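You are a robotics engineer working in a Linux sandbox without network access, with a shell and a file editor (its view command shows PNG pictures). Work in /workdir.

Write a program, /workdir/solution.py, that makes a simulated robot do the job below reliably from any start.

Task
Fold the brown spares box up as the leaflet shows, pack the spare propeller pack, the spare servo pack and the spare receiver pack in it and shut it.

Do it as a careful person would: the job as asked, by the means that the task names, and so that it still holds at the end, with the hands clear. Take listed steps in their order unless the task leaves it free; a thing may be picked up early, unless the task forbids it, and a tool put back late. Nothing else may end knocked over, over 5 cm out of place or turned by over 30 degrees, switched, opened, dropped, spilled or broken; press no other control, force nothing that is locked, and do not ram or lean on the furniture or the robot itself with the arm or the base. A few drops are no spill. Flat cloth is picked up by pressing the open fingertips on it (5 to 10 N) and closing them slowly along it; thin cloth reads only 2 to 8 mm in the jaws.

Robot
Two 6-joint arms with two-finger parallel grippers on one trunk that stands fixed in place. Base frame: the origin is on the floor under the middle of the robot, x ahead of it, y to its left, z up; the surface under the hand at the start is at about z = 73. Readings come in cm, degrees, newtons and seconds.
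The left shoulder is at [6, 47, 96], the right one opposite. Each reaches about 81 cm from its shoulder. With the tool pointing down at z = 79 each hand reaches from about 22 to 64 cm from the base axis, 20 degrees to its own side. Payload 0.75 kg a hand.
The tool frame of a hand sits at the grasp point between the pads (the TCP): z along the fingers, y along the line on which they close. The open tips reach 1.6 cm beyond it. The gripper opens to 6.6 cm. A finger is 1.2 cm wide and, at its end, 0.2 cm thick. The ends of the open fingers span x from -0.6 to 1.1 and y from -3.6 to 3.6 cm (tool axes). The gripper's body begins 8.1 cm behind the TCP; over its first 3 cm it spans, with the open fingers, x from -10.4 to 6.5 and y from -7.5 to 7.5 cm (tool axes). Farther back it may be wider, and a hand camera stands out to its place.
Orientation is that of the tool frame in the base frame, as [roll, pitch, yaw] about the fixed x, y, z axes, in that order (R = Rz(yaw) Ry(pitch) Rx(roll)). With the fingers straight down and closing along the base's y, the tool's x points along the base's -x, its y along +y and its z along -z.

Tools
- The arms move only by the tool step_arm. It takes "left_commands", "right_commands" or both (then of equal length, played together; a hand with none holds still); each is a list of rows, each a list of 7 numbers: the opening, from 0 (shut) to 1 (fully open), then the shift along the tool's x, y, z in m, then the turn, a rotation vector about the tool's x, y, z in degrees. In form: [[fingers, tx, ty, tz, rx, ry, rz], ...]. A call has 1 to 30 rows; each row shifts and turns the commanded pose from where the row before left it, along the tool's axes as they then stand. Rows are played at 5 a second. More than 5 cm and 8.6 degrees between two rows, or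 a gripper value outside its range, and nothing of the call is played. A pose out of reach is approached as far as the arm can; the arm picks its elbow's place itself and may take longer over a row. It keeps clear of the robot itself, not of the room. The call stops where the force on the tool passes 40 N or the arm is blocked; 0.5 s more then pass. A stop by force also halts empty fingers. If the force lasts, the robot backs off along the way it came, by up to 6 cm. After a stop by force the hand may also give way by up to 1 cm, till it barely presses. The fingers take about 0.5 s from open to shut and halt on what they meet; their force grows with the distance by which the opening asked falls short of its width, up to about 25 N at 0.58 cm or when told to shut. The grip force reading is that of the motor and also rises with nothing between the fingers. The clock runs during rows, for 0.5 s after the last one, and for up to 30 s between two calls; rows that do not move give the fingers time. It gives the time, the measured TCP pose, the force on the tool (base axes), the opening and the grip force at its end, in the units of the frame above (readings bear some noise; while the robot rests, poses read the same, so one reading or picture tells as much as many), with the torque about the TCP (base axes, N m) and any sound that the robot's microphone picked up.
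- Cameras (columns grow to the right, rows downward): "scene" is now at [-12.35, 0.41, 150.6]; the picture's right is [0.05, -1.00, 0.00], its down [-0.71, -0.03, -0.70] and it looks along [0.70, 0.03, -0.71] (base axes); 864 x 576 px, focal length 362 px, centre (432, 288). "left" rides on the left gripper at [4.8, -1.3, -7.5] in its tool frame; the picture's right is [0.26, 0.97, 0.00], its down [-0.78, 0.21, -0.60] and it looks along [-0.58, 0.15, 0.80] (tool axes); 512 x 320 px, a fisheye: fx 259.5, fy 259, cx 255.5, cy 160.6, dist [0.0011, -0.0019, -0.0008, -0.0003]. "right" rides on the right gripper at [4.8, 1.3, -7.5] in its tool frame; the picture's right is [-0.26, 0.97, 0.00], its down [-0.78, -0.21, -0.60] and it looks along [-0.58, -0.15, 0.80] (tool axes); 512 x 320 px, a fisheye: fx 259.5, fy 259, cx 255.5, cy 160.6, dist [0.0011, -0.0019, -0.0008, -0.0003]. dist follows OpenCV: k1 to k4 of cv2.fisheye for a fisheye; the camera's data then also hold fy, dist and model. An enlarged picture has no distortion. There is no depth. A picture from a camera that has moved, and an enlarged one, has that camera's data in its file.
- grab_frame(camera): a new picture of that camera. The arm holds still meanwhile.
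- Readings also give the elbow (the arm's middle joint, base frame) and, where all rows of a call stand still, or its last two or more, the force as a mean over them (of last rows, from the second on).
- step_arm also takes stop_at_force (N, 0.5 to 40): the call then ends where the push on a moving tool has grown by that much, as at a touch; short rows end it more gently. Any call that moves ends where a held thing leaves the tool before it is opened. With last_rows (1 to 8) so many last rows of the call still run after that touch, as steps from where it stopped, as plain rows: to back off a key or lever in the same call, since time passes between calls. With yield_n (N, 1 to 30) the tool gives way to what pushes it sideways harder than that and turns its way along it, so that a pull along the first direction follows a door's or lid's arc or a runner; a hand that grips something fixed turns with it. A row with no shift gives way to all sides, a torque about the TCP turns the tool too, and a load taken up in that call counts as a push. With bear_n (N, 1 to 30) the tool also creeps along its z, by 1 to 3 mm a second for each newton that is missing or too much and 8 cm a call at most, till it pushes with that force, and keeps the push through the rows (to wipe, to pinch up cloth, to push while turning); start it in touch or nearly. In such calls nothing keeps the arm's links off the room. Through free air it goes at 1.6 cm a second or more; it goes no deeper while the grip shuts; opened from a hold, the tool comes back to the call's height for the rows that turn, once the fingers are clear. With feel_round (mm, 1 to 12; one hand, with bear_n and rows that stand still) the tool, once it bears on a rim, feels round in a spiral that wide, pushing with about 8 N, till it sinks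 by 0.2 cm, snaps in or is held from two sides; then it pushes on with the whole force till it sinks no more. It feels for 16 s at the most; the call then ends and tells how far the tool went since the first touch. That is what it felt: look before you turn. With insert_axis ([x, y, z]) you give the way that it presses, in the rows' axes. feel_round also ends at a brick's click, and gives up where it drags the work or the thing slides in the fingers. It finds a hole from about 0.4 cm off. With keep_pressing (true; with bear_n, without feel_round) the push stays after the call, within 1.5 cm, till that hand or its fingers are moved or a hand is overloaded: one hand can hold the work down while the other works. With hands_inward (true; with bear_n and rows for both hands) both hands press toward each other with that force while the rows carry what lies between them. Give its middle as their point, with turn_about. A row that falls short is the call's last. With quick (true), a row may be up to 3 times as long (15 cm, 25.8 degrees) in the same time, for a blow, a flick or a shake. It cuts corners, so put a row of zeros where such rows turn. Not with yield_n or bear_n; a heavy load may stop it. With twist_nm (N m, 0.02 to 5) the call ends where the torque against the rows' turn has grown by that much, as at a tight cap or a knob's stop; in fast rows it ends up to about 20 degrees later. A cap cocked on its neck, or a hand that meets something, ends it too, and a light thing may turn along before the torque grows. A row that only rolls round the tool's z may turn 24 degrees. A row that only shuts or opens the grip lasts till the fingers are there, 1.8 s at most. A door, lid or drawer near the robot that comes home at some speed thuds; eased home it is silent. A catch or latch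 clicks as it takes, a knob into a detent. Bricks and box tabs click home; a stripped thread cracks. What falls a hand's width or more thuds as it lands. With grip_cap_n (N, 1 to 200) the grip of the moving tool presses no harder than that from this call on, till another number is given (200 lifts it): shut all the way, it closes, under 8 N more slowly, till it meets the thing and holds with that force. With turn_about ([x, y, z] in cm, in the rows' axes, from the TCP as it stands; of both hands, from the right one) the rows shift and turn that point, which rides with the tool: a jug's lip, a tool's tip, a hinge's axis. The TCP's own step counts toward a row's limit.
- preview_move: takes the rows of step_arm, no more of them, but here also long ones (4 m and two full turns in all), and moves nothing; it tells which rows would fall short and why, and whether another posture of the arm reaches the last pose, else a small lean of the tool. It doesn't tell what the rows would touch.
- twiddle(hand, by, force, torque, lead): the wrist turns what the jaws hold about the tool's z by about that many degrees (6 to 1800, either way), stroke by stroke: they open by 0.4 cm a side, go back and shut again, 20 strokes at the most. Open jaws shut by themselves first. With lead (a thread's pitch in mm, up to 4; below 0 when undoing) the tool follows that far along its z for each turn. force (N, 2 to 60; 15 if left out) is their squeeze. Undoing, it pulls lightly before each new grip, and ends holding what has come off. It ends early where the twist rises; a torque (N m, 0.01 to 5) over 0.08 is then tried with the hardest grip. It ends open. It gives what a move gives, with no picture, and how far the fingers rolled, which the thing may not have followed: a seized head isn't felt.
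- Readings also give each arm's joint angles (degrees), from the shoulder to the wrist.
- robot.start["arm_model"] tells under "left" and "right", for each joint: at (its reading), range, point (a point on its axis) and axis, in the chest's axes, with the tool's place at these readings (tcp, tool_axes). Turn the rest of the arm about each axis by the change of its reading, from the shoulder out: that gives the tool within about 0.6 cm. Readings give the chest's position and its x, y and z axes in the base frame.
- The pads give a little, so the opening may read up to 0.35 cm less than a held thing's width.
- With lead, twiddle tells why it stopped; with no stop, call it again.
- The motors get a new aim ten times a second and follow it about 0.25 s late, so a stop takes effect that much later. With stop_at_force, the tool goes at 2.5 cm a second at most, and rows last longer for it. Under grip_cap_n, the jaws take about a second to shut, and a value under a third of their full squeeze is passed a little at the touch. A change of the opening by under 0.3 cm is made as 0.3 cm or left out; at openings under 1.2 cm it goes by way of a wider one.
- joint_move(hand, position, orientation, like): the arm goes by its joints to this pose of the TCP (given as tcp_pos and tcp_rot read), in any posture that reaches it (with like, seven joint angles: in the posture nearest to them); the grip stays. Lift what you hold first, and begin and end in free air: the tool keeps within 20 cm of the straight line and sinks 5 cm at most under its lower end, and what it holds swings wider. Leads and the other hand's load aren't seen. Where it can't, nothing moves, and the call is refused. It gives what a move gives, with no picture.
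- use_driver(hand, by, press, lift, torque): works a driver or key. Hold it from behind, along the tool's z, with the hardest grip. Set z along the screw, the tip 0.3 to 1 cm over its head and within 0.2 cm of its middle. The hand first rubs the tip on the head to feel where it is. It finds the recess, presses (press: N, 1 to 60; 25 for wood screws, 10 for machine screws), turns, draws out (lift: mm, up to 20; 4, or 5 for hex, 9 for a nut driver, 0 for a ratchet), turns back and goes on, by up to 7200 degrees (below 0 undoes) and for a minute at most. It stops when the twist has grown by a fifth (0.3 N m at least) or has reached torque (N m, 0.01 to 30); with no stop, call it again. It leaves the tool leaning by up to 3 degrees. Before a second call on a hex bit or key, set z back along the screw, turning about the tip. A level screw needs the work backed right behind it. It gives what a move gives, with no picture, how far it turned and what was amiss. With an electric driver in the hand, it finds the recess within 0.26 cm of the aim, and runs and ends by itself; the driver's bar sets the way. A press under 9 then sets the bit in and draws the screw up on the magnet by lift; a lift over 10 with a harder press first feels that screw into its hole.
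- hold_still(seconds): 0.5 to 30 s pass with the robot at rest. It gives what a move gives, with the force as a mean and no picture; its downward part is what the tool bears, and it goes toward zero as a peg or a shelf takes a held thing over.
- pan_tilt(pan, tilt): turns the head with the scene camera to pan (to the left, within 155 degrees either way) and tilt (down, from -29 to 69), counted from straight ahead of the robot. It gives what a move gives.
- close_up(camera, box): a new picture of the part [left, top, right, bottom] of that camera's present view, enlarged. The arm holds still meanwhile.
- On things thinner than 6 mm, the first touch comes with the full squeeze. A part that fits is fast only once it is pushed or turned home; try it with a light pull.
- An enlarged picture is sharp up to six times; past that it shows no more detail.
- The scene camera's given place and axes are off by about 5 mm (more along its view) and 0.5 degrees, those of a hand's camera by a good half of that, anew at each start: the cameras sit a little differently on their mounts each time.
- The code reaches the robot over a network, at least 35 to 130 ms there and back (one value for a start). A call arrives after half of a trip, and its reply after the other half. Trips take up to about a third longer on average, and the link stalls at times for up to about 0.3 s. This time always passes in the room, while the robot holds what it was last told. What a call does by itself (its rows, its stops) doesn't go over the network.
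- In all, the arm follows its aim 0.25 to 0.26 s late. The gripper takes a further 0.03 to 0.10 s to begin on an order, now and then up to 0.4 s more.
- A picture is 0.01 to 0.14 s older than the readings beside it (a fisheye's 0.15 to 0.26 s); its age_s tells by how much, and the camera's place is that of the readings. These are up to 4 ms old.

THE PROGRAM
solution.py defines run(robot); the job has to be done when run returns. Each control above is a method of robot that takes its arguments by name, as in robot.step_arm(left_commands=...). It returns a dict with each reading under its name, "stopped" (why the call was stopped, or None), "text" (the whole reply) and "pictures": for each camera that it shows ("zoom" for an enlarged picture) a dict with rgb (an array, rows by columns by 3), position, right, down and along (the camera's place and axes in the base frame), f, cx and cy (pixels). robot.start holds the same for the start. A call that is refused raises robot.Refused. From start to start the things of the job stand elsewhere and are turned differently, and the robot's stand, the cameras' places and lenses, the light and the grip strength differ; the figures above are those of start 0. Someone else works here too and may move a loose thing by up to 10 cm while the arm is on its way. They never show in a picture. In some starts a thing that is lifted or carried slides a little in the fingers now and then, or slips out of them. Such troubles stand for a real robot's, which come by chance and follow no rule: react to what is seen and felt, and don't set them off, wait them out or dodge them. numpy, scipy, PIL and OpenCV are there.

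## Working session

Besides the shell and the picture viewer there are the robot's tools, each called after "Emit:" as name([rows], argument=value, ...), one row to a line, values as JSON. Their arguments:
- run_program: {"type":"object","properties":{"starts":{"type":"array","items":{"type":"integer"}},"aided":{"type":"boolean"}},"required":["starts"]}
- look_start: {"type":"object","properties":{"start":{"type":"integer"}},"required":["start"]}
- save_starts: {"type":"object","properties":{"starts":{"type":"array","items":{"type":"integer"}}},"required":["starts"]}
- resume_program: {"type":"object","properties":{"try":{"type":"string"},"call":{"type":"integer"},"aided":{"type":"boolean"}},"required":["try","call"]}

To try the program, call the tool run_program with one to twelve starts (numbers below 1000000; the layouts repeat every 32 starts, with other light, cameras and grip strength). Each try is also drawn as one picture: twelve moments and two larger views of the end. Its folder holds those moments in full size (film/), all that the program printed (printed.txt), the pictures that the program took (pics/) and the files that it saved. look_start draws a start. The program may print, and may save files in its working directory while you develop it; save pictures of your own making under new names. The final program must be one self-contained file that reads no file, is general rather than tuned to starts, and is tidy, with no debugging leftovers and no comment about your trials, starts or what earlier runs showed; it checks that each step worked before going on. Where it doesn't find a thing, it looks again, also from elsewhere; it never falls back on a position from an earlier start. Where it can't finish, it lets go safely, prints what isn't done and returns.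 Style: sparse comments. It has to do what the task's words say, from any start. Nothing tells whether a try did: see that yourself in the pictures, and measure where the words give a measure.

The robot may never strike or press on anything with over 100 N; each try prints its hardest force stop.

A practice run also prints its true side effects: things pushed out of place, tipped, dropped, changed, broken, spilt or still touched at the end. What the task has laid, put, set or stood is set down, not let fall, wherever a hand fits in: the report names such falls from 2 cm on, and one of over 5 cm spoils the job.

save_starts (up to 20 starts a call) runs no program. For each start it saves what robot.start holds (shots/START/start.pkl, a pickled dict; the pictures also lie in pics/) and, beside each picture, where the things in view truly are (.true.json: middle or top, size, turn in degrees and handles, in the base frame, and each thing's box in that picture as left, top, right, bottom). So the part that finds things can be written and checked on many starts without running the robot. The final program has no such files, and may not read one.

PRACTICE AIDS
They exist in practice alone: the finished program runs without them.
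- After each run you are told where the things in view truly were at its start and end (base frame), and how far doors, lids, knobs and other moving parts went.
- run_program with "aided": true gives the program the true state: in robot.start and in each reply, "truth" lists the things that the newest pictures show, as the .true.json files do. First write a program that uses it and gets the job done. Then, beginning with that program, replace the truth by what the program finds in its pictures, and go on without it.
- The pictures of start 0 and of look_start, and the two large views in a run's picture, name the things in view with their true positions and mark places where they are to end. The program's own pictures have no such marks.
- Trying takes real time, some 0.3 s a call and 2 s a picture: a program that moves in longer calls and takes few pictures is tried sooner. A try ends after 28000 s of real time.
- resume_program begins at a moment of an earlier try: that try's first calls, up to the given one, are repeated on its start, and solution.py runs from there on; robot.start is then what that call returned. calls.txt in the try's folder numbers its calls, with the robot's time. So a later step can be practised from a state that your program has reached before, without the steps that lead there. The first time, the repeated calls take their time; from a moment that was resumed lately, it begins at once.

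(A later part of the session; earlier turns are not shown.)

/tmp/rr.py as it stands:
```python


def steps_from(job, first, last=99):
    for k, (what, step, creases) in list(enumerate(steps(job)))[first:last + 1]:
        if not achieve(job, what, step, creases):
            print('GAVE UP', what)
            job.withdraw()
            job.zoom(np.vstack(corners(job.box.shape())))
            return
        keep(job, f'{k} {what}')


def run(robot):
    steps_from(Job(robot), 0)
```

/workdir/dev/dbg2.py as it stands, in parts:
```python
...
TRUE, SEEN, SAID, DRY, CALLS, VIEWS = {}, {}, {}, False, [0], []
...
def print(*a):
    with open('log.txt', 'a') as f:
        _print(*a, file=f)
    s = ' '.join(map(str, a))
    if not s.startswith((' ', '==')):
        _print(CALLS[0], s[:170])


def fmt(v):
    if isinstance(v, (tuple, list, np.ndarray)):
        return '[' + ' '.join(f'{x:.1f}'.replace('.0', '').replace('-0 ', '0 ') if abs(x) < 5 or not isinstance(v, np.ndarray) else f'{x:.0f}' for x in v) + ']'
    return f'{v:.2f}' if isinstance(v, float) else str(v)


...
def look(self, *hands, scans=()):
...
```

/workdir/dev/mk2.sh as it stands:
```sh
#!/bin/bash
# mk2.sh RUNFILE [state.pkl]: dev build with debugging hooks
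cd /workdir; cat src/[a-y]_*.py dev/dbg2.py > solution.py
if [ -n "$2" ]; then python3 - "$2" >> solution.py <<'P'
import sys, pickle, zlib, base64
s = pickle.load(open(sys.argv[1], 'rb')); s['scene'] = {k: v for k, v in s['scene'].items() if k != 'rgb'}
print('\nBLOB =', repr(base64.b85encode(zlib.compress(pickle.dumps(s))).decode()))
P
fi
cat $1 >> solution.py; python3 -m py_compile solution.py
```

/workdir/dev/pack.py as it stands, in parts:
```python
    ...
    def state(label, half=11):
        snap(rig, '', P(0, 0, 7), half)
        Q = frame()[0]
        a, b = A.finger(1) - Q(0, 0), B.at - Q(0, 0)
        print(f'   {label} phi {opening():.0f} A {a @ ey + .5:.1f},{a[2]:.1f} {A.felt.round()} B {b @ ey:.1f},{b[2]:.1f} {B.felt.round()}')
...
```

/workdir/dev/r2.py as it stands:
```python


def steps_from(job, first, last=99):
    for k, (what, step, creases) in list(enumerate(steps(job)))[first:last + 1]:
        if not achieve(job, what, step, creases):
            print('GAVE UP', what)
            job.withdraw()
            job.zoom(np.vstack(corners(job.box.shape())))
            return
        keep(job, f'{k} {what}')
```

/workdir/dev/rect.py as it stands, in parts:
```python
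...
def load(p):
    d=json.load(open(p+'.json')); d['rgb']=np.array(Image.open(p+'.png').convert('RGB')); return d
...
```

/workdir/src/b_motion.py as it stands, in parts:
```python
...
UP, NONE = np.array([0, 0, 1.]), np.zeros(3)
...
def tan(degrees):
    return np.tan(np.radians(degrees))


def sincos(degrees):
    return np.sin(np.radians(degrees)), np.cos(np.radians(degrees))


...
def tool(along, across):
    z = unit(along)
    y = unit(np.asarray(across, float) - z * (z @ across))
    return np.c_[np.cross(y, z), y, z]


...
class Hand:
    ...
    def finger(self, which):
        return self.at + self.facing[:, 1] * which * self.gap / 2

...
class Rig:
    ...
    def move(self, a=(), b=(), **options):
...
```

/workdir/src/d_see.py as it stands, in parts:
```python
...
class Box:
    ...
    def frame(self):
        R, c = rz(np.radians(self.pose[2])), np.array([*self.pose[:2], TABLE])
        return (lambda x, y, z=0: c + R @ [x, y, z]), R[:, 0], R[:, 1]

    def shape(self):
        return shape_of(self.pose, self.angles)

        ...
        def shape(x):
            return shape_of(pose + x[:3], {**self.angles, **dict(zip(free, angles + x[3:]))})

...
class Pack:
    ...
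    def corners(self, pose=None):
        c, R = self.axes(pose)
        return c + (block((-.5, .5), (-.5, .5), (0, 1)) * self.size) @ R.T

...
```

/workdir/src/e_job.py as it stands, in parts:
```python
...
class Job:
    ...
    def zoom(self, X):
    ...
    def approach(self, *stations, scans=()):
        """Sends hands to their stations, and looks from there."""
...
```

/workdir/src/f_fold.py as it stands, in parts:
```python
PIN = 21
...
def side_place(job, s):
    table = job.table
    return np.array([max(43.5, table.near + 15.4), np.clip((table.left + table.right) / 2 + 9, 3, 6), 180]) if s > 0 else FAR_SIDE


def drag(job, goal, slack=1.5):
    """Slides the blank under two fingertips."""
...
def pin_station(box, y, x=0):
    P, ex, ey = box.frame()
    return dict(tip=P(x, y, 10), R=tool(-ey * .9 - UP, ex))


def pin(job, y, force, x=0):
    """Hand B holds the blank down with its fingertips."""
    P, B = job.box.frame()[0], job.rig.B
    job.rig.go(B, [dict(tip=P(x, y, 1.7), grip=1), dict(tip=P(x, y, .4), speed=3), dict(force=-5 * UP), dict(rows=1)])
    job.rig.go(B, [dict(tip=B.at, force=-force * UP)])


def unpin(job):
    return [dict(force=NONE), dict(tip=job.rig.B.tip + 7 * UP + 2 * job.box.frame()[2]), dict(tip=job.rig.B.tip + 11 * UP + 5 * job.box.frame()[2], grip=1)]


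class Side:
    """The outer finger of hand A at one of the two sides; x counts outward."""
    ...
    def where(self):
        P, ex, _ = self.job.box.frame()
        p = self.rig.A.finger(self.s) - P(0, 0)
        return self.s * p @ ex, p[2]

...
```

Emit:
run_program(starts=[6,17,28,2,0,18], aided=true)

```text
start 6: the program ran to its end; ended at 881 s after 568 calls; force stops 0; side effects: none; picture: runs/081_start6/film.png
truly, at the start (base frame, cm): brown spares box middle [43.1, 7.1, 73.1], turned 164.0 degrees; spare propeller pack middle [47.2, -44.8, 73.9], turned -28.0 degrees; brown spares box inside top [43.1, 6.9, 73.3], turned 164.0 degrees; spare servo pack middle [66.7, 30.4, 74.0], turned 92.0 degrees; spare receiver pack middle [45.7, 32.5, 74.0], turned 8.0 degrees; brown spares box lid middle [37.0, -14.6, 73.1], turned to 0.0 degrees (shut 90.0, open 0.0); brown spares box inner wall middle [47.7, 23.3, 73.1], turned to 0.0 degrees (shut 90.0, open 0.0); brown spares box wall top middle [47.0, 20.8, 73.1], turned to -0.0 degrees (shut 90.0, open 0.0); brown spares box right front ear middle [35.8, 21.4, 73.1], turned to -0.0 degrees (shut 90.0, open 0.0); brown spares box left lid wing middle [46.6, -17.6, 73.1], turned to 0.0 degrees (shut 90.0, open 0.0); brown spares box front wall middle [46.3, 18.2, 73.1], turned to -0.0 degrees (shut 90.0, open 0.0); brown spares box back wall middle [40.0, -4.0, 73.1], turned to -0.0 degrees (shut 90.0, open 0.0); brown spares box lid flap middle [34.1, -24.7, 73.1], turned to 0.0 degrees (shut 90.0, open 0.0); brown spares box right lid wing middle [27.3, -12.2, 73.1], turned to 0.0 degrees (shut 90.0, open 0.0); brown spares box left back ear middle [50.6, -7.0, 73.1], turned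 to 0.0 degrees (shut 90.0, open 0.0); brown spares box right back ear middle [29.4, -1.0, 73.1], turned to 0.0 degrees (shut 90.0, open 0.0)
truly, at the end (base frame, cm): brown spares box middle [37.5, 3.0, 73.1], turned 172.0 degrees; spare propeller pack middle [47.2, -44.8, 73.9], turned -28.0 degrees; brown spares box inside top [37.5, 2.8, 73.3], turned 172.0 degrees; spare servo pack middle [66.7, 30.4, 74.0], turned 92.0 degrees; spare receiver pack middle [45.7, 32.5, 74.0], turned 8.0 degrees; brown spares box lid flap middle [33.8, -24.4, 87.1], turned to 52.8 degrees (shut 90.0, open 0.0); brown spares box right lid wing middle [26.6, -15.3, 82.1], turned to 86.7 degrees (shut 90.0, open 0.0); brown spares box lid middle [34.8, -17.2, 80.4], turned to 1.6 degrees (shut 90.0, open 0.0); brown spares box left lid wing middle [43.1, -17.5, 82.1], turned to 87.6 degrees (shut 90.0, open 0.0); brown spares box wall top middle [38.7, 11.8, 77.9], turned to 80.9 degrees (shut 90.0, open 0.0); brown spares box front wall middle [38.7, 12.1, 75.5], turned to 89.5 degrees (shut 90.0, open 0.0); brown spares box inner wall middle [38.6, 11.4, 75.6], turned to 98.1 degrees (shut 90.0, open 0.0)
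truly, parts that move: brown spares box lid turns from 90 (shut) to 0 (open) degrees: 0 at the start, -7.4 to 14.4 on the way, 1.6 at the end; brown spares box inner wall turns from 90 (shut) to 0 (open) degrees: 0 at the start, 0 to 101 on the way, 98.1 at the end; brown spares box wall top turns from 90 (shut) to 0 (open) degrees: -0 at the start, -0 to 81.5 on the way, 80.9 at the end; brown spares box right front ear turns from 90 (shut) to 0 (open) degrees: -0 at the start, -64.8 to 158.9 on the way, 89.6 at the end; brown spares box left lid wing turns from 90 (shut) to 0 (open) degrees: 0 at the start, 0 to 152.2 on the way, 87.6 at the end; brown spares box front wall turns from 90 (shut) to 0 (open) degrees: -0 at the start, -0 to 90.6 on the way, 89.5 at the end; brown spares box back wall turns from 90 (shut) to 0 (open) degrees: -0 at the start, -0.1 to 33.4 on the way, 32 at the end; brown spares box lid flap turns from 90 (shut) to 0 (open) degrees: 0 at the start, -54 to 100.9 on the way, 52.8 at the end
107 fold up the right side: the side stays flat
483 pack the servo pack: the servo pack does not come into the jaws
522 pack the servo pack: the servo pack does not come into the jaws
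561 pack the servo pack: the servo pack does not come into the jaws
561 GAVE UP pack the servo pack

start 17: the program ran to its end; ended at 909 s after 585 calls; force stops 0; side effects: none; picture: runs/081_start17/film.png
truly, at the start (base frame, cm): brown spares box middle [34.9, -1.7, 73.1], turned -172.0 degrees; spare propeller pack middle [54.8, -49.2, 73.9], turned -14.0 degrees; brown spares box inside top [34.9, -1.9, 73.3], turned -172.0 degrees; spare servo pack middle [27.7, 23.3, 74.0], turned -120.0 degrees; spare receiver pack middle [50.0, 26.5, 74.0], turned -169.0 degrees; brown spares box back wall middle [36.4, -13.1, 73.1], turned to -0.0 degrees (shut 90.0, open 0.0); brown spares box right back ear middle [25.5, -14.5, 73.1], turned to 0.0 degrees (shut 90.0, open 0.0); brown spares box lid middle [37.8, -24.0, 73.1], turned to 0.0 degrees (shut 90.0, open 0.0); brown spares box right lid wing middle [27.9, -25.7, 73.1], turned to 0.0 degrees (shut 90.0, open 0.0); brown spares box right side middle [23.9, -3.2, 73.1], turned to 0.0 degrees (shut 90.0, open 0.0); brown spares box left back ear middle [47.3, -11.6, 73.1], turned to 0.0 degrees (shut 90.0, open 0.0); brown spares box wall top middle [33.0, 12.4, 73.1], turned to -0.0 degrees (shut 90.0, open 0.0); brown spares box front wall middle [33.3, 9.7, 73.1], turned to -0.0 degrees (shut 90.0, open 0.0); brown spares box inner wall middle [32.6, 15.0, 73.1], turned to 0.0 degrees (shut 90.0, open 0.0); brown spares box left lid wing middle [47.8, -23.0, 73.1], turned to 0.0 degrees (shut 90.0, open 0.0); brown spares box left side middle [45.8, -0.3, 73.1], turned to 0.0 degrees (shut 90.0, open 0.0)
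truly, at the end (base frame, cm): brown spares box middle [37.2, 3.5, 73.1], turned 172.0 degrees; spare propeller pack middle [35.9, -1.0, 74.2], turned -8.0 degrees; brown spares box inside top [37.2, 3.4, 73.3], turned 172.0 degrees; spare servo pack middle [34.1, 7.4, 74.3], turned 82.0 degrees; spare receiver pack middle [40.4, 6.2, 74.3], turned -100.0 degrees; brown spares box lid flap middle [33.2, -23.9, 87.1], turned to 52.8 degrees (shut 90.0, open 0.0); brown spares box right lid wing middle [26.2, -14.7, 82.1], turned to 87.1 degrees (shut 90.0, open 0.0); brown spares box lid middle [34.3, -16.6, 80.4], turned to 1.7 degrees (shut 90.0, open 0.0); brown spares box left lid wing middle [42.6, -17.1, 82.1], turned to 88.0 degrees (shut 90.0, open 0.0); brown spares box wall top middle [38.5, 12.3, 77.9], turned to 79.2 degrees (shut 90.0, open 0.0); brown spares box front wall middle [38.5, 12.6, 75.5], turned to 89.5 degrees (shut 90.0, open 0.0); brown spares box inner wall middle [38.4, 11.9, 75.7], turned to 99.8 degrees (shut 90.0, open 0.0)
truly, parts that move: brown spares box back wall turns from 90 (shut) to 0 (open) degrees: -0 at the start, -0.2 to 33.4 on the way, 31.8 at the end; brown spares box right back ear turns from 90 (shut) to 0 (open) degrees: 0 at the start, -32.9 to 159.5 on the way, 91.3 at the end; brown spares box lid turns from 90 (shut) to 0 (open) degrees: 0 at the start, -7.6 to 14.7 on the way, 1.7 at the end; brown spares box right lid wing turns from 90 (shut) to 0 (open) degrees: 0 at the start, 0 to 151.7 on the way, 87.1 at the end; brown spares box right side turns from 90 (shut) to 0 (open) degrees: 0 at the start, 0 to 148.3 on the way, 90.2 at the end; brown spares box left back ear turns from 90 (shut) to 0 (open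) degrees: 0 at the start, -42.1 to 158.3 on the way, 90.9 at the end; brown spares box wall top turns from 90 (shut) to 0 (open) degrees: -0 at the start, -0 to 81.6 on the way, 79.2 at the end; brown spares box front wall turns from 90 (shut) to 0 (open) degrees: -0 at the start, -0 to 90.6 on the way, 89.5 at the end
171 fold up the left side: the side stays flat
409 fold in the right wing: the wing springs back
517 pack the propeller pack: the propeller pack is not to be seen
549 pack the propeller pack: the propeller pack is not to be seen
581 pack the propeller pack: the propeller pack is not to be seen
581 GAVE UP pack the propeller pack

start 28: the program ran to its end; ended at 854 s after 512 calls; force stops 0; side effects: none; picture: runs/081_start28/film.png
truly, at the start (base frame, cm): brown spares box middle [43.6, -8.4, 73.1], turned 4.0 degrees; spare propeller pack middle [41.6, -42.0, 73.9], turned 112.0 degrees; brown spares box inside top [43.5, -8.3, 73.3], turned 4.0 degrees; spare servo pack middle [43.3, 33.5, 74.0], turned -15.0 degrees; spare receiver pack middle [29.5, 31.4, 74.0], turned 178.0 degrees; brown spares box lid middle [41.8, 14.0, 73.1], turned to 0.0 degrees (shut 90.0, open 0.0); brown spares box left lid wing middle [31.8, 13.6, 73.1], turned to 0.0 degrees (shut 90.0, open 0.0); brown spares box lid flap middle [41.0, 24.5, 73.1], turned to 0.0 degrees (shut 90.0, open 0.0); brown spares box back wall middle [42.7, 3.1, 73.1], turned to -0.0 degrees (shut 90.0, open 0.0); brown spares box right lid wing middle [51.8, 15.1, 73.1], turned to 0.0 degrees (shut 90.0, open 0.0); brown spares box left back ear middle [31.7, 2.2, 73.1], turned to 0.0 degrees (shut 90.0, open 0.0); brown spares box right back ear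 middle [53.6, 3.8, 73.1], turned to 0.0 degrees (shut 90.0, open 0.0); brown spares box left side middle [32.6, -9.3, 73.1], turned to 0.0 degrees (shut 90.0, open 0.0); brown spares box left front ear middle [33.5, -21.0, 73.1], turned to -0.0 degrees (shut 90.0, open 0.0); brown spares box front wall middle [44.4, -19.9, 73.1], turned to -0.0 degrees (shut 90.0, open 0.0); brown spares box wall top middle [44.7, -22.6, 73.1], turned to -0.0 degrees (shut 90.0, open 0.0)
truly, at the end (base frame, cm): brown spares box middle [36.9, -3.6, 73.1], turned 8.0 degrees; spare propeller pack middle [41.6, -42.0, 73.9], turned 112.0 degrees; brown spares box inside top [36.9, -3.4, 73.3], turned 8.0 degrees; spare servo pack middle [56.2, 32.2, 74.0], turned -91.0 degrees; spare receiver pack middle [47.9, 35.0, 74.0], turned -180.0 degrees; brown spares box lid flap middle [32.8, 23.8, 87.1], turned to 53.3 degrees (shut 90.0, open 0.0); brown spares box left lid wing middle [25.8, 14.6, 82.1], turned to 87.8 degrees (shut 90.0, open 0.0); brown spares box lid middle [33.9, 16.6, 80.4], turned to 1.7 degrees (shut 90.0, open 0.0); brown spares box right lid wing middle [42.2, 17.0, 82.1], turned to 87.4 degrees (shut 90.0, open 0.0); brown spares box wall top middle [38.2, -12.3, 77.9], turned to 79.4 degrees (shut 90.0, open 0.0); brown spares box front wall middle [38.2, -12.7, 75.5], turned to 89.5 degrees (shut 90.0, open 0.0); brown spares box inner wall middle [38.1, -12.0, 75.7], turned to 99.6 degrees (shut 90.0, open 0.0)
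truly, parts that move: brown spares box lid turns from 90 (shut) to 0 (open) degrees: 0 at the start, -7.3 to 14.5 on the way, 1.7 at the end; brown spares box left lid wing turns from 90 (shut) to 0 (open) degrees: 0 at the start, 0 to 152.8 on the way, 87.8 at the end; brown spares box lid flap turns from 90 (shut) to 0 (open) degrees: 0 at the start, -51 to 101.2 on the way, 53.3 at the end; brown spares box back wall turns from 90 (shut) to 0 (open) degrees: -0 at the start, -0.1 to 33.4 on the way, 31.8 at the end; brown spares box right lid wing turns from 90 (shut) to 0 (open) degrees: 0 at the start, 0 to 152.2 on the way, 87.4 at the end; brown spares box left back ear turns from 90 (shut) to 0 (open) degrees: 0 at the start, -35.6 to 159.6 on the way, 91.5 at the end; brown spares box right back ear turns from 90 (shut) to 0 (open) degrees: 0 at the start, -49.5 to 158.5 on the way, 90.8 at the end; brown spares box left side turns from 90 (shut) to 0 (open) degrees: 0 at the start, 0 to 148.8 on the way, 90.1 at the end
131 fold up the right side: the side stays flat
159 fold up the right side: the side stays flat
470 pack the servo pack: the left hand cannot reach [34.  7. 74.]
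487 pack the servo pack: the left hand cannot reach [34.  7. 74.]
504 pack the servo pack: the left hand cannot reach [34.  7. 74.]
504 GAVE UP pack the servo pack

start 2: the program ran to its end; ended at 361 s after 242 calls; force stops 0; side effects: none; picture: runs/081_start2/film.png
truly, at the start (base frame, cm): brown spares box middle [38.3, 6.2, 73.1], turned -179.0 degrees; spare propeller pack middle [46.5, -38.0, 73.9], turned -42.0 degrees; brown spares box inside top [38.3, 6.0, 73.3], turned -179.0 degrees; spare servo pack middle [47.6, 32.6, 74.0], turned 152.0 degrees; spare receiver pack middle [58.7, 33.4, 74.0], turned -3.0 degrees; brown spares box inner wall middle [38.0, 23.1, 73.1], turned to 0.0 degrees (shut 90.0, open 0.0); brown spares box wall top middle [38.1, 20.4, 73.1], turned to -0.0 degrees (shut 90.0, open 0.0); brown spares box front wall middle [38.1, 17.7, 73.1], turned to -0.0 degrees (shut 90.0, open 0.0); brown spares box back wall middle [38.5, -5.3, 73.1], turned to -0.0 degrees (shut 90.0, open 0.0); brown spares box right front ear middle [27.1, 17.8, 73.1], turned to -0.0 degrees (shut 90.0, open 0.0); brown spares box right back ear middle [27.5, -5.5, 73.1], turned to 0.0 degrees (shut 90.0, open 0.0); brown spares box left front ear middle [49.1, 18.2, 73.1], turned to -0.0 degrees (shut 90.0, open 0.0); brown spares box lid middle [38.7, -16.3, 73.1], turned to 0.0 degrees (shut 90.0, open 0.0); brown spares box right lid wing middle [28.7, -16.8, 73.1], turned to 0.0 degrees (shut 90.0, open 0.0); brown spares box right side middle [27.3, 6.0, 73.1], turned to 0.0 degrees (shut 90.0, open 0.0); brown spares box left back ear middle [49.5, -5.1, 73.1], turned to 0.0 degrees (shut 90.0, open 0.0)
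truly, at the end (base frame, cm): brown spares box middle [36.3, 1.9, 73.1], turned -176.0 degrees; spare propeller pack middle [46.1, -39.6, 73.9], turned -135.0 degrees; brown spares box inside top [36.3, 1.7, 73.3], turned -176.0 degrees; spare servo pack middle [47.6, 32.6, 74.0], turned 152.0 degrees; spare receiver pack middle [58.7, 33.4, 74.0], turned -3.0 degrees; brown spares box lid flap middle [38.8, -31.1, 73.2], turned to 0.7 degrees (shut 90.0, open 0.0); brown spares box right lid wing middle [28.0, -21.7, 73.2], turned to 0.3 degrees (shut 90.0, open 0.0); brown spares box inner wall middle [35.0, 18.7, 73.2], turned to -0.0 degrees (shut 90.0, open 0.0); brown spares box right front ear middle [25.7, 12.7, 75.4], turned to -19.2 degrees (shut 90.0, open 0.0); brown spares box lid middle [38.0, -20.6, 73.2], turned to -0.0 degrees (shut 90.0, open 0.0); brown spares box wall top middle [35.2, 16.1, 73.2], turned to -0.0 degrees (shut 90.0, open 0.0); brown spares box right back ear middle [27.5, -10.1, 75.4], turned to -19.4 degrees (shut 90.0, open 0.0); brown spares box front wall middle [35.4, 13.4, 73.2], turned to 0.2 degrees (shut 90.0, open 0.0); brown spares box left lid wing middle [48.0, -20.1, 73.2], turned to 0.2 degrees (shut 90.0, open 0.0)
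truly, parts that move: brown spares box inner wall turns from 90 (shut) to 0 (open) degrees: 0 at the start, 0 to 0 on the way, -0 at the end; brown spares box wall top turns from 90 (shut) to 0 (open) degrees: -0 at the start, -0 to -0 on the way, -0 at the end; brown spares box front wall turns from 90 (shut) to 0 (open) degrees: -0 at the start, -0 to 0.5 on the way, 0.2 at the end; brown spares box back wall turns from 90 (shut) to 0 (open) degrees: -0 at the start, -0 to 0.1 on the way, 0 at the end; brown spares box right front ear turns from 90 (shut) to 0 (open) degrees: -0 at the start, -41.2 to -0 on the way, -19.2 at the end; brown spares box right back ear turns from 90 (shut) to 0 (open) degrees: 0 at the start, -41.2 to 0.1 on the way, -19.4 at the end; brown spares box left front ear turns from 90 (shut) to 0 (open) degrees: -0 at the start, -0 to 0.4 on the way, 0.4 at the end; brown spares box lid turns from 90 (shut) to 0 (open) degrees: 0 at the start, -0.1 to 0 on the way, -0 at the end
172 fold up the left side: the side stays flat
199 fold up the left side: the side stays flat
233 fold up the left side: the side stays flat
233 GAVE UP fold up the left side

start 0: the program ran to its end; ended at 913 s after 563 calls; force stops 0; side effects: none; picture: runs/081_start0/film.png
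truly, at the start (base frame, cm): brown spares box middle [49.1, 5.0, 73.1], turned 174.0 degrees; spare propeller pack middle [37.2, -32.2, 73.9], turned 152.0 degrees; brown spares box inside top [49.1, 4.8, 73.3], turned 174.0 degrees; spare servo pack middle [36.1, 38.9, 74.0], turned -114.0 degrees; spare receiver pack middle [63.4, 33.6, 74.0], turned 33.0 degrees; brown spares box right front ear middle [39.4, 17.8, 73.1], turned to -0.0 degrees (shut 90.0, open 0.0); brown spares box right back ear middle [37.0, -5.3, 73.1], turned to 0.0 degrees (shut 90.0, open 0.0); brown spares box right side middle [38.1, 6.2, 73.1], turned to 0.0 degrees (shut 90.0, open 0.0); brown spares box inner wall middle [50.8, 21.8, 73.1], turned to 0.0 degrees (shut 90.0, open 0.0); brown spares box right lid wing middle [36.7, -16.7, 73.1], turned to 0.0 degrees (shut 90.0, open 0.0); brown spares box wall top middle [50.6, 19.2, 73.1], turned to -0.0 degrees (shut 90.0, open 0.0); brown spares box back wall middle [47.9, -6.5, 73.1], turned to -0.0 degrees (shut 90.0, open 0.0); brown spares box front wall middle [50.3, 16.5, 73.1], turned to -0.0 degrees (shut 90.0, open 0.0); brown spares box lid middle [46.8, -17.4, 73.1], turned to 0.0 degrees (shut 90.0, open 0.0); brown spares box left back ear middle [58.8, -7.5, 73.1], turned to 0.0 degrees (shut 90.0, open 0.0); brown spares box left front ear middle [61.3, 15.5, 73.1], turned to -0.0 degrees (shut 90.0, open 0.0)
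truly, at the end (base frame, cm): brown spares box middle [37.0, 3.3, 73.1], turned 172.0 degrees; spare propeller pack middle [52.8, -38.4, 73.9], turned 179.0 degrees; brown spares box inside top [37.0, 3.1, 73.3], turned 172.0 degrees; spare servo pack middle [33.7, 7.1, 74.3], turned -98.0 degrees; spare receiver pack middle [63.4, 33.6, 74.0], turned 33.0 degrees; brown spares box lid flap middle [33.1, -24.3, 87.0], turned to 52.9 degrees (shut 90.0, open 0.0); brown spares box right lid wing middle [26.0, -15.1, 82.1], turned to 87.0 degrees (shut 90.0, open 0.0); brown spares box lid middle [34.2, -17.0, 80.3], turned to 1.2 degrees (shut 90.0, open 0.0); brown spares box left lid wing middle [42.5, -17.4, 82.1], turned to 87.5 degrees (shut 90.0, open 0.0); brown spares box wall top middle [38.3, 12.0, 77.9], turned to 81.2 degrees (shut 90.0, open 0.0); brown spares box front wall middle [38.3, 12.3, 75.5], turned to 89.5 degrees (shut 90.0, open 0.0); brown spares box inner wall middle [38.2, 11.6, 75.6], turned to 97.9 degrees (shut 90.0, open 0.0)
truly, parts that move: brown spares box right front ear turns from 90 (shut) to 0 (open) degrees: -0 at the start, -65.6 to 160 on the way, 89.6 at the end; brown spares box right back ear turns from 90 (shut) to 0 (open) degrees: 0 at the start, -65.6 to 159.6 on the way, 91.4 at the end; brown spares box right side turns from 90 (shut) to 0 (open) degrees: 0 at the start, 0 to 157.2 on the way, 90.2 at the end; brown spares box inner wall turns from 90 (shut) to 0 (open) degrees: 0 at the start, 0 to 106.9 on the way, 97.9 at the end; brown spares box right lid wing turns from 90 (shut) to 0 (open) degrees: 0 at the start, 0 to 151.4 on the way, 87 at the end; brown spares box wall top turns from 90 (shut) to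 0 (open) degrees: -0 at the start, -0 to 88.7 on the way, 81.2 at the end; brown spares box back wall turns from 90 (shut) to 0 (open) degrees: -0 at the start, -0.7 to 33.4 on the way, 31.8 at the end; brown spares box front wall turns from 90 (shut) to 0 (open) degrees: -0 at the start, -0.1 to 90.6 on the way, 89.5 at the end
478 pack the receiver pack: the receiver pack does not come into the jaws
517 pack the receiver pack: the receiver pack does not come into the jaws
556 pack the receiver pack: the receiver pack does not come into the jaws
556 GAVE UP pack the receiver pack

start 18: the program ran to its end; ended at 947 s after 603 calls; force stops 2, the hardest at 40 N; side effects: none; picture: runs/081_start18/film.png
truly, at the start (base frame, cm): brown spares box middle [43.0, 0.4, 73.1], turned 148.0 degrees; spare propeller pack middle [47.9, -39.8, 73.9], turned 47.0 degrees; brown spares box inside top [42.9, 0.2, 73.3], turned 148.0 degrees; spare servo pack middle [36.1, 31.6, 74.0], turned -169.0 degrees; spare receiver pack middle [61.5, 33.8, 74.0], turned 5.0 degrees; brown spares box back wall middle [36.9, -9.4, 73.1], turned to -0.0 degrees (shut 90.0, open 0.0); brown spares box lid middle [31.1, -18.8, 73.1], turned to 0.0 degrees (shut 90.0, open 0.0); brown spares box right back ear middle [27.6, -3.6, 73.1], turned to 0.0 degrees (shut 90.0, open 0.0); brown spares box right lid wing middle [22.4, -13.7, 73.1], turned to 0.0 degrees (shut 90.0, open 0.0); brown spares box right front ear middle [39.8, 16.2, 73.1], turned to -0.0 degrees (shut 90.0, open 0.0); brown spares box left lid wing middle [39.5, -24.3, 73.1], turned to 0.0 degrees (shut 90.0, open 0.0); brown spares box left back ear middle [46.3, -15.2, 73.1], turned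 to 0.0 degrees (shut 90.0, open 0.0); brown spares box lid flap middle [25.6, -27.7, 73.1], turned to 0.0 degrees (shut 90.0, open 0.0); brown spares box right side middle [33.6, 6.2, 73.1], turned to 0.0 degrees (shut 90.0, open 0.0); brown spares box wall top middle [50.5, 12.5, 73.1], turned to -0.0 degrees (shut 90.0, open 0.0); brown spares box front wall middle [49.1, 10.2, 73.1], turned to -0.0 degrees (shut 90.0, open 0.0)
truly, at the end (base frame, cm): brown spares box middle [37.2, 3.9, 73.1], turned 172.0 degrees; spare propeller pack middle [36.0, -0.4, 74.2], turned 172.0 degrees; brown spares box inside top [37.2, 3.8, 73.3], turned 172.0 degrees; spare servo pack middle [34.1, 7.5, 74.3], turned -98.0 degrees; spare receiver pack middle [40.5, 6.6, 74.3], turned 82.0 degrees; brown spares box lid flap middle [33.5, -23.4, 87.2], turned to 52.8 degrees (shut 90.0, open 0.0); brown spares box right lid wing middle [26.3, -14.3, 82.2], turned to 86.6 degrees (shut 90.0, open 0.0); brown spares box lid middle [34.5, -16.2, 80.5], turned to 1.6 degrees (shut 90.0, open 0.0); brown spares box left lid wing middle [42.8, -16.6, 82.2], turned to 87.9 degrees (shut 90.0, open 0.0); brown spares box right front ear middle [32.7, 13.5, 75.5], turned to 89.6 degrees (shut 90.0, open 0.0); brown spares box wall top middle [38.4, 12.7, 77.9], turned to 80.5 degrees (shut 90.0, open 0.0); brown spares box front wall middle [38.4, 13.0, 75.5], turned to 89.5 degrees (shut 90.0, open 0.0); brown spares box inner wall middle [38.3, 12.3, 75.6], turned to 98.5 degrees (shut 90.0, open 0.0)
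truly, parts that move: brown spares box back wall turns from 90 (shut) to 0 (open) degrees: -0 at the start, -0.4 to 33.4 on the way, 32.3 at the end; brown spares box lid turns from 90 (shut) to 0 (open) degrees: 0 at the start, -7.1 to 14.7 on the way, 1.6 at the end; brown spares box right back ear turns from 90 (shut) to 0 (open) degrees: 0 at the start, -54.9 to 158.7 on the way, 91.1 at the end; brown spares box right lid wing turns from 90 (shut) to 0 (open) degrees: 0 at the start, 0 to 150.5 on the way, 86.6 at the end; brown spares box right front ear turns from 90 (shut) to 0 (open) degrees: -0 at the start, -55 to 158.4 on the way, 89.6 at the end; brown spares box left lid wing turns from 90 (shut) to 0 (open) degrees: 0 at the start, 0 to 152.5 on the way, 87.9 at the end; brown spares box left back ear turns from 90 (shut) to 0 (open) degrees: 0 at the start, -43.9 to 157.7 on the way, 90.6 at the end; brown spares box lid flap turns from 90 (shut) to 0 (open) degrees: 0 at the start, -52.7 to 100 on the way, 52.8 at the end
77 fold up the right side: stopped in row 4 (right hand): the force on the tool passed its limit at 40 N (the readings are from after the stop); the commanded pose is now th
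140 fold up the right side: stopped in row 4 (right hand): the force on the tool passed its limit at 40 N (the readings are from after the stop); the commanded pose is now th
420 fold in the right wing: the wing springs back
535 pack the propeller pack: the propeller pack is not to be seen
567 pack the propeller pack: the propeller pack is not to be seen
599 pack the propeller pack: the propeller pack is not to be seen
599 GAVE UP pack the propeller pack
```

```bash
cd /workdir; for s in 6 17 28 2 0 18; do echo "#### $s"; grep -E "lift|edge|stays flat|stopped in|pressed" runs/081_start$s/log.txt | grep -v "front lift" | cut -c1-230 | grep -v "held thing"; done
```

```text
#### 6
 99 edge 0.08 [13.5 0.1] [-13 -3.4 2] [14 2.2 15] 
 103 lift 1:[11.8,-3] 5:[11.9,-1.1] 30:[-1.4,0.5] 4.67 3.75 [-7 0.6 -0.4] 
fold up the right side: the side stays flat
 135 edge 0.07 [13.3 0.1] [-15 -1.7 7] [9 -3.6 22] 
 141 lift 3:[13.4,-5.1] 8:[14.3,-0] 13:[15.4,3.1] 14:[16.9,2.7] 19:[16.3,3.3] 0.36 3.49 [0.4 -0.5 0.1] rs=19
 165 pressed 7.54 1.92 [6.6 1.3] 10 [0.5 0.5 0.6] [-6 -1.1 18] rs=141 rfe=-12 rbe=-12
 184 pressed 6.13 2.44 [5.6 1.5] 8 [0.5 0.6 0.9] [-2.3 -1.7 13] rs=157 rfe=-65 rbe=-65
 216 edge 0.11 [13 0.1] [22 -6 -0.3] [-9 2.1 19] 
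 222 lift 2:[16.6,-2.9] 6:[18.1,-3] 10:[12.8,-0.9] 13:[17.6,-3.6] 19:[18.1,-5.4] 0.52 1.69 [-0.4 -0.6 -0.1] ls=20
 246 pressed 6.43 2.40 [6 1.8] 10 [0.4 0.5 0.6] [10 -3.6 15] ls=151 lfe=-43 lbe=-43
#### 17
 109 edge 0.09 [13.5 0.1] [-13 -4.6 0] [11 -1.5 19] 
 115 lift 4:[11.6,-4.8] 8:[15.9,-1.2] 13:[16.1,2.1] 18:[16.6,3.1] 24:[15.5,2.3] 0.57 2.61 [-1.6 -0.2 -0.2] rs=25
 138 pressed 6.27 2.48 [5.8 1.9] 9 [0.5 0.5 0.6] [-2.1 -3.5 18] rs=148 rfe=-33 rbe=-33
 161 edge 0.09 [13.1 0.1] [16 -2.2 -1.2] [-9 0.1 19] 
 167 lift 4:[19.9,-6.4] 8:[18,-5.5] 12:[18.6,-4.3] 14:[15.3,-1.3] 18:[7.2,-6.7] 3.71 1.49 [3.9 -2 -0.4] 
fold up the left side: the side stays flat
 199 edge 0.11 [13.4 0.1] [8 4.1 2.9] [-11 -0.7 20] 
 204 lift 6:[21.5,-6] 12:[19.5,-5.9] 17:[18.4,-4.7] 20:[17.8,-5.9] 0.36 -0.35 [-0.7 0.5 -0.5] ls=20
 228 pressed 6.46 2.45 [5.9 1.9] 10 [0.4 0.4 0.6] [9 -2.3 14] ls=151 lfe=-42 lbe=-42
#### 28
 122 edge 0.16 [13.4 0.2] [6 3.5 7] [-13 -1.5 21] 
 127 lift 5:[21.2,-6.1] 8:[18.4,-4.6] 12:[17.4,-3.9] 16:[8,-5.8] 3.36 0.99 [2.9 -1.1 -0.4] 
fold up the right side: the side stays flat
 150 edge 0.15 [13.3 0.2] [8 2 0.4] [-10 2 21] 
 155 lift 7:[21.9,-5.7] 11:[16.7,-3.8] 15:[17,-4.5] 15:[8.2,-7] 3.77 0.15 [4.9 -2 -0.4] 
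fold up the right side: the side stays flat
 178 edge 0.14 [13.4 0.3] [10 3.2 -0.8] [-14 -2.1 23] 
 182 lift 10:[11.8,-0.6] 17:[21.1,-6.4] 23:[18.6,-4.2] 0.42 -0.84 [0.2 0.4 -0.3] ls=24
 206 pressed 6.47 2.54 [5.9 1.9] 10 [0.4 0.4 0.6] [12 -5 13] ls=153 lfe=-50 lbe=-50
 229 edge 0.20 [13.3 0.1] [-16 -1.3 12] [8 -3.9 23] 
 237 lift 1:[13.2,-3.3] 4:[14.3,-2.4] 6:[15.6,2.9] 9:[17,2.6] 13:[17.4,2.1] 17:[16.1,3.2] 22:[16.5,3.4] 0.50 4.81 [0.8 -0.3 -0.6] rs=23
 262 pressed 6.39 2.35 [5.9 1.8] 11 [0.5 0.5 0.6] [-5 -1.1 20] rs=149 rfe=-36 rbe=-36
  >>471 stopped in row 1 (left hand): the force on the tool changed by as much as was asked; the commanded pose now li
  >>488 stopped in row 1 (left hand): the force on the tool changed by as much as was asked; the commanded pose now li
#### 2
 101 edge -0.01 [13.3 0] [-15 -3.6 4] [10 -3.8 24] 
 107 lift 4:[13.8,-3.6] 8:[16.3,-0.1] 13:[16,0.7] 17:[16.6,2.5] 22:[16.3,3.5] 0.40 2.69 [0.7 -0.5 -0.1] rs=22
 131 pressed 6.33 2.37 [5.8 1.8] 10 [0.5 0.5 0.6] [-4.1 -0.2 18] rs=150 rfe=-41 rbe=-41
 163 edge 0.04 [13 0.1] [22 -5 -0.3] [-8 2.3 17] 
 168 lift 2:[17.2,-2.7] 6:[15.7,-4.7] 10:[19.9,-4.7] 12:[7,-6.5] 3.84 1.41 [10 -5 -0] 
fold up the left side: the side stays flat
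 191 edge 0.02 [13.2 0.1] [15 -2.1 -0.4] [-12 -1.2 21] 
 195 lift 5:[19.5,-5.3] 11:[20.2,-6.5] 12:[5.4,-5] 4.14 0.25 [9 -3.7 -0.3] 
fold up the left side: the side stays flat
 227 edge 0.06 [12.7 0] [18 -4.9 1] [-8 1.8 16] 
 229 lift 3:[5.2,-3] 2.68 1 [10 -6 -0] 
fold up the left side: the side stays flat
#### 0
 110 edge -0.01 [13.1 0] [-14 -4.7 1.2] [6 -7 25] 
 115 lift 5:[12.3,-4] 8:[15.6,0.3] 13:[16.2,2.7] 19:[17.1,2.8] 0.29 2.70 [0.4 -0.2 -0.4] rs=18
 137 pressed 6.41 2.35 [5.9 1.8] 8 [0.5 0.5 0.6] [-3.6 -1.1 17] rs=143 rfe=-18 rbe=-18
 156 pressed 6.12 2.28 [5.6 1.5] 8 [0.4 0.6 0.8] [-1 -1.7 14] rs=157 rfe=-66 rbe=-66
 188 edge 0.14 [13.2 0.1] [17 -3.7 -1.5] [-10 0 20] 
 194 lift 3:[18.5,-3.9] 7:[19.1,-4.9] 12:[15.7,-3.7] 14:[14.4,-2.2] 19:[17.7,-3.5] 0.49 1.42 [0.6 -0 -0.1] ls=19
 218 pressed 6.43 2.46 [5.8 1.5] 10 [0.4 0.5 0.9] [10 -4.8 12] ls=159 lfe=-69 lbe=-69
#### 18
  >>77 stopped in row 4 (right hand): the force on the tool passed its limit at 40 N (the readings are from after the
fold up the right side: stopped in row 4 (right hand): the force on the tool passed its limit at 40 N (the readings are from after the stop); the commanded pose is now the measured one
 123 edge 0.12 [13.4 0.1] [-13 -4 1.8] [8 -3.8 23] 
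 129 lift 3:[12.8,-5.2] 6:[15.9,-0.6] 10:[16.3,2.3] 14:[16.7,3.5] 19:[16.3,2.4] 0.32 3.41 [0.1 0.6 -0.1] rs=20
  >>140 stopped in row 4 (right hand): the force on the tool passed its limit at 40 N (the readings are from after the
fold up the right side: stopped in row 4 (right hand): the force on the tool passed its limit at 40 N (the readings are from after the stop); the commanded pose is now the measured one
 190 pressed 6.28 2.36 [5.8 1.7] 8 [0.4 0.5 0.7] [-3.5 1.5 17] rs=154 rfe=-55 rbe=-55
 222 edge 0.34 [13.5 0.3] [7 5 6] [-11 0.7 19] 
 228 lift 5:[21.4,-6.2] 10:[19.2,-6.3] 14:[16.7,-3.7] 15:[16.3,-3.7] 19:[17.9,-5.3] 0.45 1.14 [-0.6 0 -0.5] ls=20
 252 pressed 6.44 2.63 [6 2.1] 10 [0.4 0.4 0.6] [10 -3.1 15] ls=151 lfe=-44 lbe=-44
```

```bash
cd /workdir && grep "==" runs/081_start2/log.txt; sed -n '/== 2/,$p' runs/081_start2/log.txt | cut -c1-200 | head -30; python3 - <<'E'
import pickle,glob,numpy as np
np.set_printoptions(suppress=True,precision=2,linewidth=200)
for s in (2,6,17,28,0,18):
    f=sorted(glob.glob(f'/workdir/runs/081_start{s}/state_*.pkl'),key=lambda f:int(f.split('_')[-1][:-4]))[0]
    st=pickle.load(open(f,'rb')); print(s, st['fix'][1])
E
python3 dev/dry2.py 37,2.5,180 'job.rest(); side=Side(job,-1); job.approach((A, side.at(14.4, 10)), (B, pin_station(box, -.5, -1))); pin(job,-.5,PIN,-1); side.lift()' | tail -5; python3 -c "
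import json;d=json.load(open('/workdir/shots/2/pics/000_scene.true.json'));print(str(d)[:900])"
```

```text
== 0 find the box @66
== 1 make room for folding @82
== 2 fold up the right side @135
== 2 fold up the right side @135
 142 drag [-4.8 -0.6 0.6] [7 0.5 8] [1.1 -1.9 2.5] [6 1.9 10] 
 144 look 38.4,3.2,180 e[0.3 0.4 0.9] q0.73 
 151 drag [-4.3 -0.4 0.7] [6 1.1 8] [0.4 0.2 2.5] [6 2.3 10] 
 153 look 37.2,2.7,181 e[0.3 0.3 0.5] q0.73 
 163 edge 0.04 [13 0.1] [22 -5 -0.3] [-8 2.3 17] 
 168 lift 2:[17.2,-2.7] 6:[15.7,-4.7] 10:[19.9,-4.7] 12:[7,-6.5] 3.84 1.41 [10 -5 -0] 
 172 look 37.3,2.5,182 e[0.3 0.4 0.5] q0.79 ls=0
fold up the left side: the side stays flat
 181 look 37.4,2.5,182 e[0.4 0.4 0.4] q0.77 rs=87(-2) ls=0
 191 edge 0.02 [13.2 0.1] [15 -2.1 -0.4] [-12 -1.2 21] 
 195 lift 5:[19.5,-5.3] 11:[20.2,-6.5] 12:[5.4,-5] 4.14 0.25 [9 -3.7 -0.3] 
 199 look 37.9,2.4,183 e[0.3 0.3 0.9] q0.79 ls=0
fold up the left side: the side stays flat
 208 look 37.9,2.4,183 e[0.3 0.3 0.9] q0.76 rs=87(-2) ls=0
 215 drag [0.8 1.7 0.9] [6 -2.8 2.3] [0.5 -1.4 2.6] [8 -0.6 10] 
 217 look 37.0,2.5,181 e[0.3 0.3 0.2] q0.73 
 227 edge 0.06 [12.7 0] [18 -4.9 1] [-8 1.8 16] 
 229 lift 3:[5.2,-3] 2.68 1 [10 -6 -0] 
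 233 look 36.6,2.2,185 e[0.3 0.3 0.8] q0.79 ls=0
fold up the left side: the side stays flat
GAVE UP fold up the left side
2 [-0.04  0.02 -0.3   0.06  0.05  0.04 -0.05  0.11  0.14  1.44 -0.01 -0.24  0.07  0.12  0.04]
6 [ 0.14  0.01 -0.11 -0.11 -0.07 -0.06  0.32  0.01  0.22  1.29  1.56 -1.66  0.05 -0.08 -0.04]
17 [ 0.2   0.24  0.09 -0.16 -0.06 -0.06  0.73  0.08 -0.05 -0.77  1.75  1.5   0.17 -0.19  0.06]
28 [ 0.12  0.16  0.07  0.27 -0.01 -0.02  0.75  0.38 -0.31 -1.27  0.14  0.3   0.1  -0.29  0.12]
0 [ 0.19  0.13  0.12 -0.18  0.24  0.17  1.24 -0.23  0.02 -1.7   1.87  2.18  0.03 -0.11 -0.23]
18 [ 0.37  0.28 -0.48 -0.19  0.03 -0.04  1.31 -0.78  0.12 -5.09  0.65 -2.96  0.03  0.19 -0.37]
job.rest() | 
job.approach((A, side.at(14.4, 10)), (B, pin_station(box, -.5, -1))) | j:hands 3.8
pin(job,-.5,PIN,-1) | m:hands 3.9 m:low 2.3 m:card 2.2
{'time_s': 0.0, 'things': [{'name': 'brown spares box', 'centre': [38.3, 6.2, 73.1], 'size': [17.3, 18.3, 0.3], 'yaw': -179.0, 'tilt': 0, 'foot_top_z': [73.0, 73.3], 'box': [298, 318, 389, 402]}, {'name': 'spare propeller pack', 'centre': [46.5, -38.0, 73.9], 'size': [13.5, 4.0, 1.8], 'yaw': -42.0, 'tilt': 0, 'foot_top_z': [73.0, 74.8], 'box': [496, 271, 530, 316]}, {'name': 'brown spares box inside', 'top': [38.3, 6.0, 73.3], 'size': [14.6, 14.6], 'yaw': -179.0}, {'name': 'spare servo pack', 'centre': [47.6, 32.6, 74.0], 'size': [6.0, 4.5, 2.0], 'yaw': 152.0, 'tilt': 0, 'foot_top_z': [73.0, 75.0], 'box': [202, 330, 237, 360]}, {'name': 'spare receiver pack', 'centre': [58.7, 33.4, 74.0], 'size': [7.0, 4.5, 2.0], 'yaw': -3.0, 'tilt': 0, 'foot_top_z': [73.0, 75.0], 'box': [208, 294, 233, 323]}, {'name': 'brown spares box inner wall', 'centre': [38.0, 23.1, 73.1], 'handles': [[38.0, 24.6, Traceback (most recent call last):
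  File "/workdir/dev/dry2.py", line 59, in <module>
    exec(st.strip())
    ~~~~^^^^^^^^^^^^
  File "<string>", line 1, in <module>
  File "/workdir/src/f_fold.py", line 99, in lift
    log.append(f'{risen:.0f}:' + fmt([-A.felt @ push(1, 0), -A.felt @ ey]).replace(' ', ','))
                                 ^^^
NameError: name 'fmt' is not defined
```

```bash
cd /workdir && sed -n '1,14p' runs/081_start18/log.txt | cut -c1-200; sed -n '/^== 1/,/^== 2/p' runs/081_start18/log.txt | cut -c1-150 | tail -14; cat > dev/x_lift.py <<'E'


def xlift(job, s, ya=-4.5, yb=-.5, lat=-3, share=.68, N=15, top=13, gain=.4, lean=12, yaw=15, side_lean=None, fast=False):
    rig, box, A, B = job.rig, job.box, job.rig.A, job.rig.B
    side = Side(job, s)

    def at(x, z, **more):
        (P, ex, ey) = box.frame()
        R = tool(-s * ex * tan(lean) + ey * tan(side_lean or (12 if s > 0 else 20)) - UP, ex - s * ey * tan(yaw))
        return dict(tip=P(s * x, ya, z), R=R, finger=s, **more)
    push = side.push
    drag(job, side_place(job, s), 2.5)
    job.approach((A, at(14.4, 10)), (B, pin_station(box, yb, s)))
    P, ex, ey = box.frame()

    def truth():
        job.zoom(np.vstack(corners(box.shape())))
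        c, f = np.array(TRUE['brown spares box']['centre'][:2]), np.array(TRUE['brown spares box lid flap']['centre'][:2])
        name = 'right side' if s * rig.flip[1, 1] > 0 else 'left side'
        return c, np.degrees(np.arctan2(*(f - c)[::-1])), TRUE['brown spares box ' + name]['now']
    c0, w0, _ = truth()
    print(' #', dict(ya=ya, yb=yb, lat=lat, share=share, N=N, gain=gain, lean=lean, yaw=yaw))

    def tell(label):
        c, w, a = truth()
        x, z = side.where()
        print(f'  {label} a={a:.1f} creep={10 * (z - side.floor - 4.75 * sincos(a)[0]):.1f} x={x:.2f} y={(A.finger(s) - P(0, ya)) @ ey * 10:.1f} N={-A.felt @ push(1, 0):.0f} L={-A.felt @ ey:.0f} V={-A.felt[2]:.0f} blank={fmt((c - c0) * 10)} {w - w0:.1f} B={fmt(B.felt)}')
    pin(job, yb, PIN, s)
    level = wanted = push(N, 0) + lat * ey
    rig.move([dict(grip=1), at(14.4, 1.5), at(14.4, .1, speed=3), dict(force=-6 * UP), dict(rows=2)])
    side.floor = side.where()[1]
    rig.move([at(13.2, side.floor, force=push(3, -6), speed=3), dict(force=level - 6 * UP, rows=4), dict(rows=1)],
             [dict(rows=3), dict(force=push(-share * N, -PIN), rows=4)])
    tell('push')
    rig.move([dict(tip=A.at, force=level - 2 * UP, rows=3), dict(rows=1)])
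    tell('ease')
    edge, start, angle, extra = side.where()[0], A.at, 0, 2 + s
    for _ in range(12):
        aim = angle + 4
        sn, cs = sincos(aim)
        up = (min(7, aim / 2) - N * sn) / cs + extra
        rig.move([dict(tip=start + push(4.75 * (1 - cs), 4.75 * sn), force=level + up * UP, rows=3), dict(rows=1)])
        x, z = side.where()
        tell(f'{aim:.0f}')
        risen = np.degrees(np.arcsin(np.clip((z - side.floor) / 4.75, 0, 1)))
        if edge - x > 4.75 * (1 - sincos(risen)[1]) + 1.8:
            break
        angle = risen
        if angle > top:
            break
        level = level + gain * (wanted + A.felt) * [1, 1, 0]
        extra += np.clip(.25 * (aim - angle), -1, .8)
    rig.move([dict(force=NONE), at(14.4, 2.6, speed=5), at(14.4, 10)], [dict(force=-PIN * UP, rows=2)])
    rig.move([], unpin(job))
    job.look()
E
cat > dev/gox.sh <<'E'
#!/bin/bash
# gox.sh EXTRAFILE 'statement' state.pkl
cd /workdir; (cat dev/r2.py $1; echo; echo "def run(robot):"; echo "    $2") > /tmp/rr.py; dev/mk2.sh /tmp/rr.py $3
E
chmod +x dev/gox.sh; dev/gox.sh dev/x_lift.py 'job = resume(robot, BLOB); xlift(job, -1, top=11); xlift(job, -1, lat=2, top=11); xlift(job, -1, lat=0, share=.9, ya=-3.5, yb=-1.2, top=11); xlift(job, -1, lat=2, share=.9, ya=-3.5, yb=-1.2, top=18)' runs/081_start2/state_135.pkl
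```

```text
 7 look 43.9,0.6,149 e[0.9 0.2 0.6] q0.83 
 66 look 42.6,-0.0,148 e[-0.4 -0.4 0.1] q0.83 
== 0 find the box @66
== 1 make room for folding @70
  >>77 stopped in row 4 (right hand): the force on the tool passed its limit at 40 N (the readings are from after the
fold up the right side: stopped in row 4 (right hand): the force on the tool passed its limit at 40 N (the readings are from after the stop); the commanded pose is now the measured one
 86 look 42.8,0.6,150 e[-0.4 -0.4 -0.4] q0.84 rs=0 ls=0
 93 drag [7 4.6 2.9] [6 -4.4 3.9] [1.3 -1.2 1.3] [-11 -4.3 17] 
 95 look 45.6,5.2,171 e[-0.2 -0.5 -0.1] q0.95 
 102 drag [2.6 2.5 2.7] [10 -1.3 9] [-1.7 1 1.7] [-8 -2.9 11] 
 104 look 44.7,5.3,176 e[-0.2 -0.5 -0.1] q0.96 
 111 drag [2 1.4 2.7] [11 -1.1 8] [-2.1 1.7 1.7] [-7 -3.3 10] 
 113 look 44.1,5.3,177 e[-0.3 -0.5 -0.5] q0.96 
 123 edge 0.12 [13.4 0.1] [-13 -4 1.8] [8 -3.8 23] 
 453 look 36.9,3.6,172 e[-0.4 -0.3 -0.2] q0.72 bw=33 flap=53(+3)
== 13 fold the flap @453
 463 grip servo 4.33 [0.3 -1 6] 
 467 set 4.33 [-1 1.5 7] [-0.1 0.1 0.1] 
== 14 pack the servo pack @471
 485 grip receiver 4.33 [-4.1 1.2 3.7] 
 489 set 4.33 [0.5 -0.1 1.4] [-0.2 -0 -0.1] 
== 15 pack the receiver pack @494
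 502 grip propeller 3.83 [-0.8 -0.5 2.4] 
 506 set 3.83 [-0.8 -2.8 6] [-0.3 0 0] 
pack the propeller pack: the propeller pack is not to be seen
pack the propeller pack: the propeller pack is not to be seen
pack the propeller pack: the propeller pack is not to be seen
GAVE UP pack the propeller pack
```

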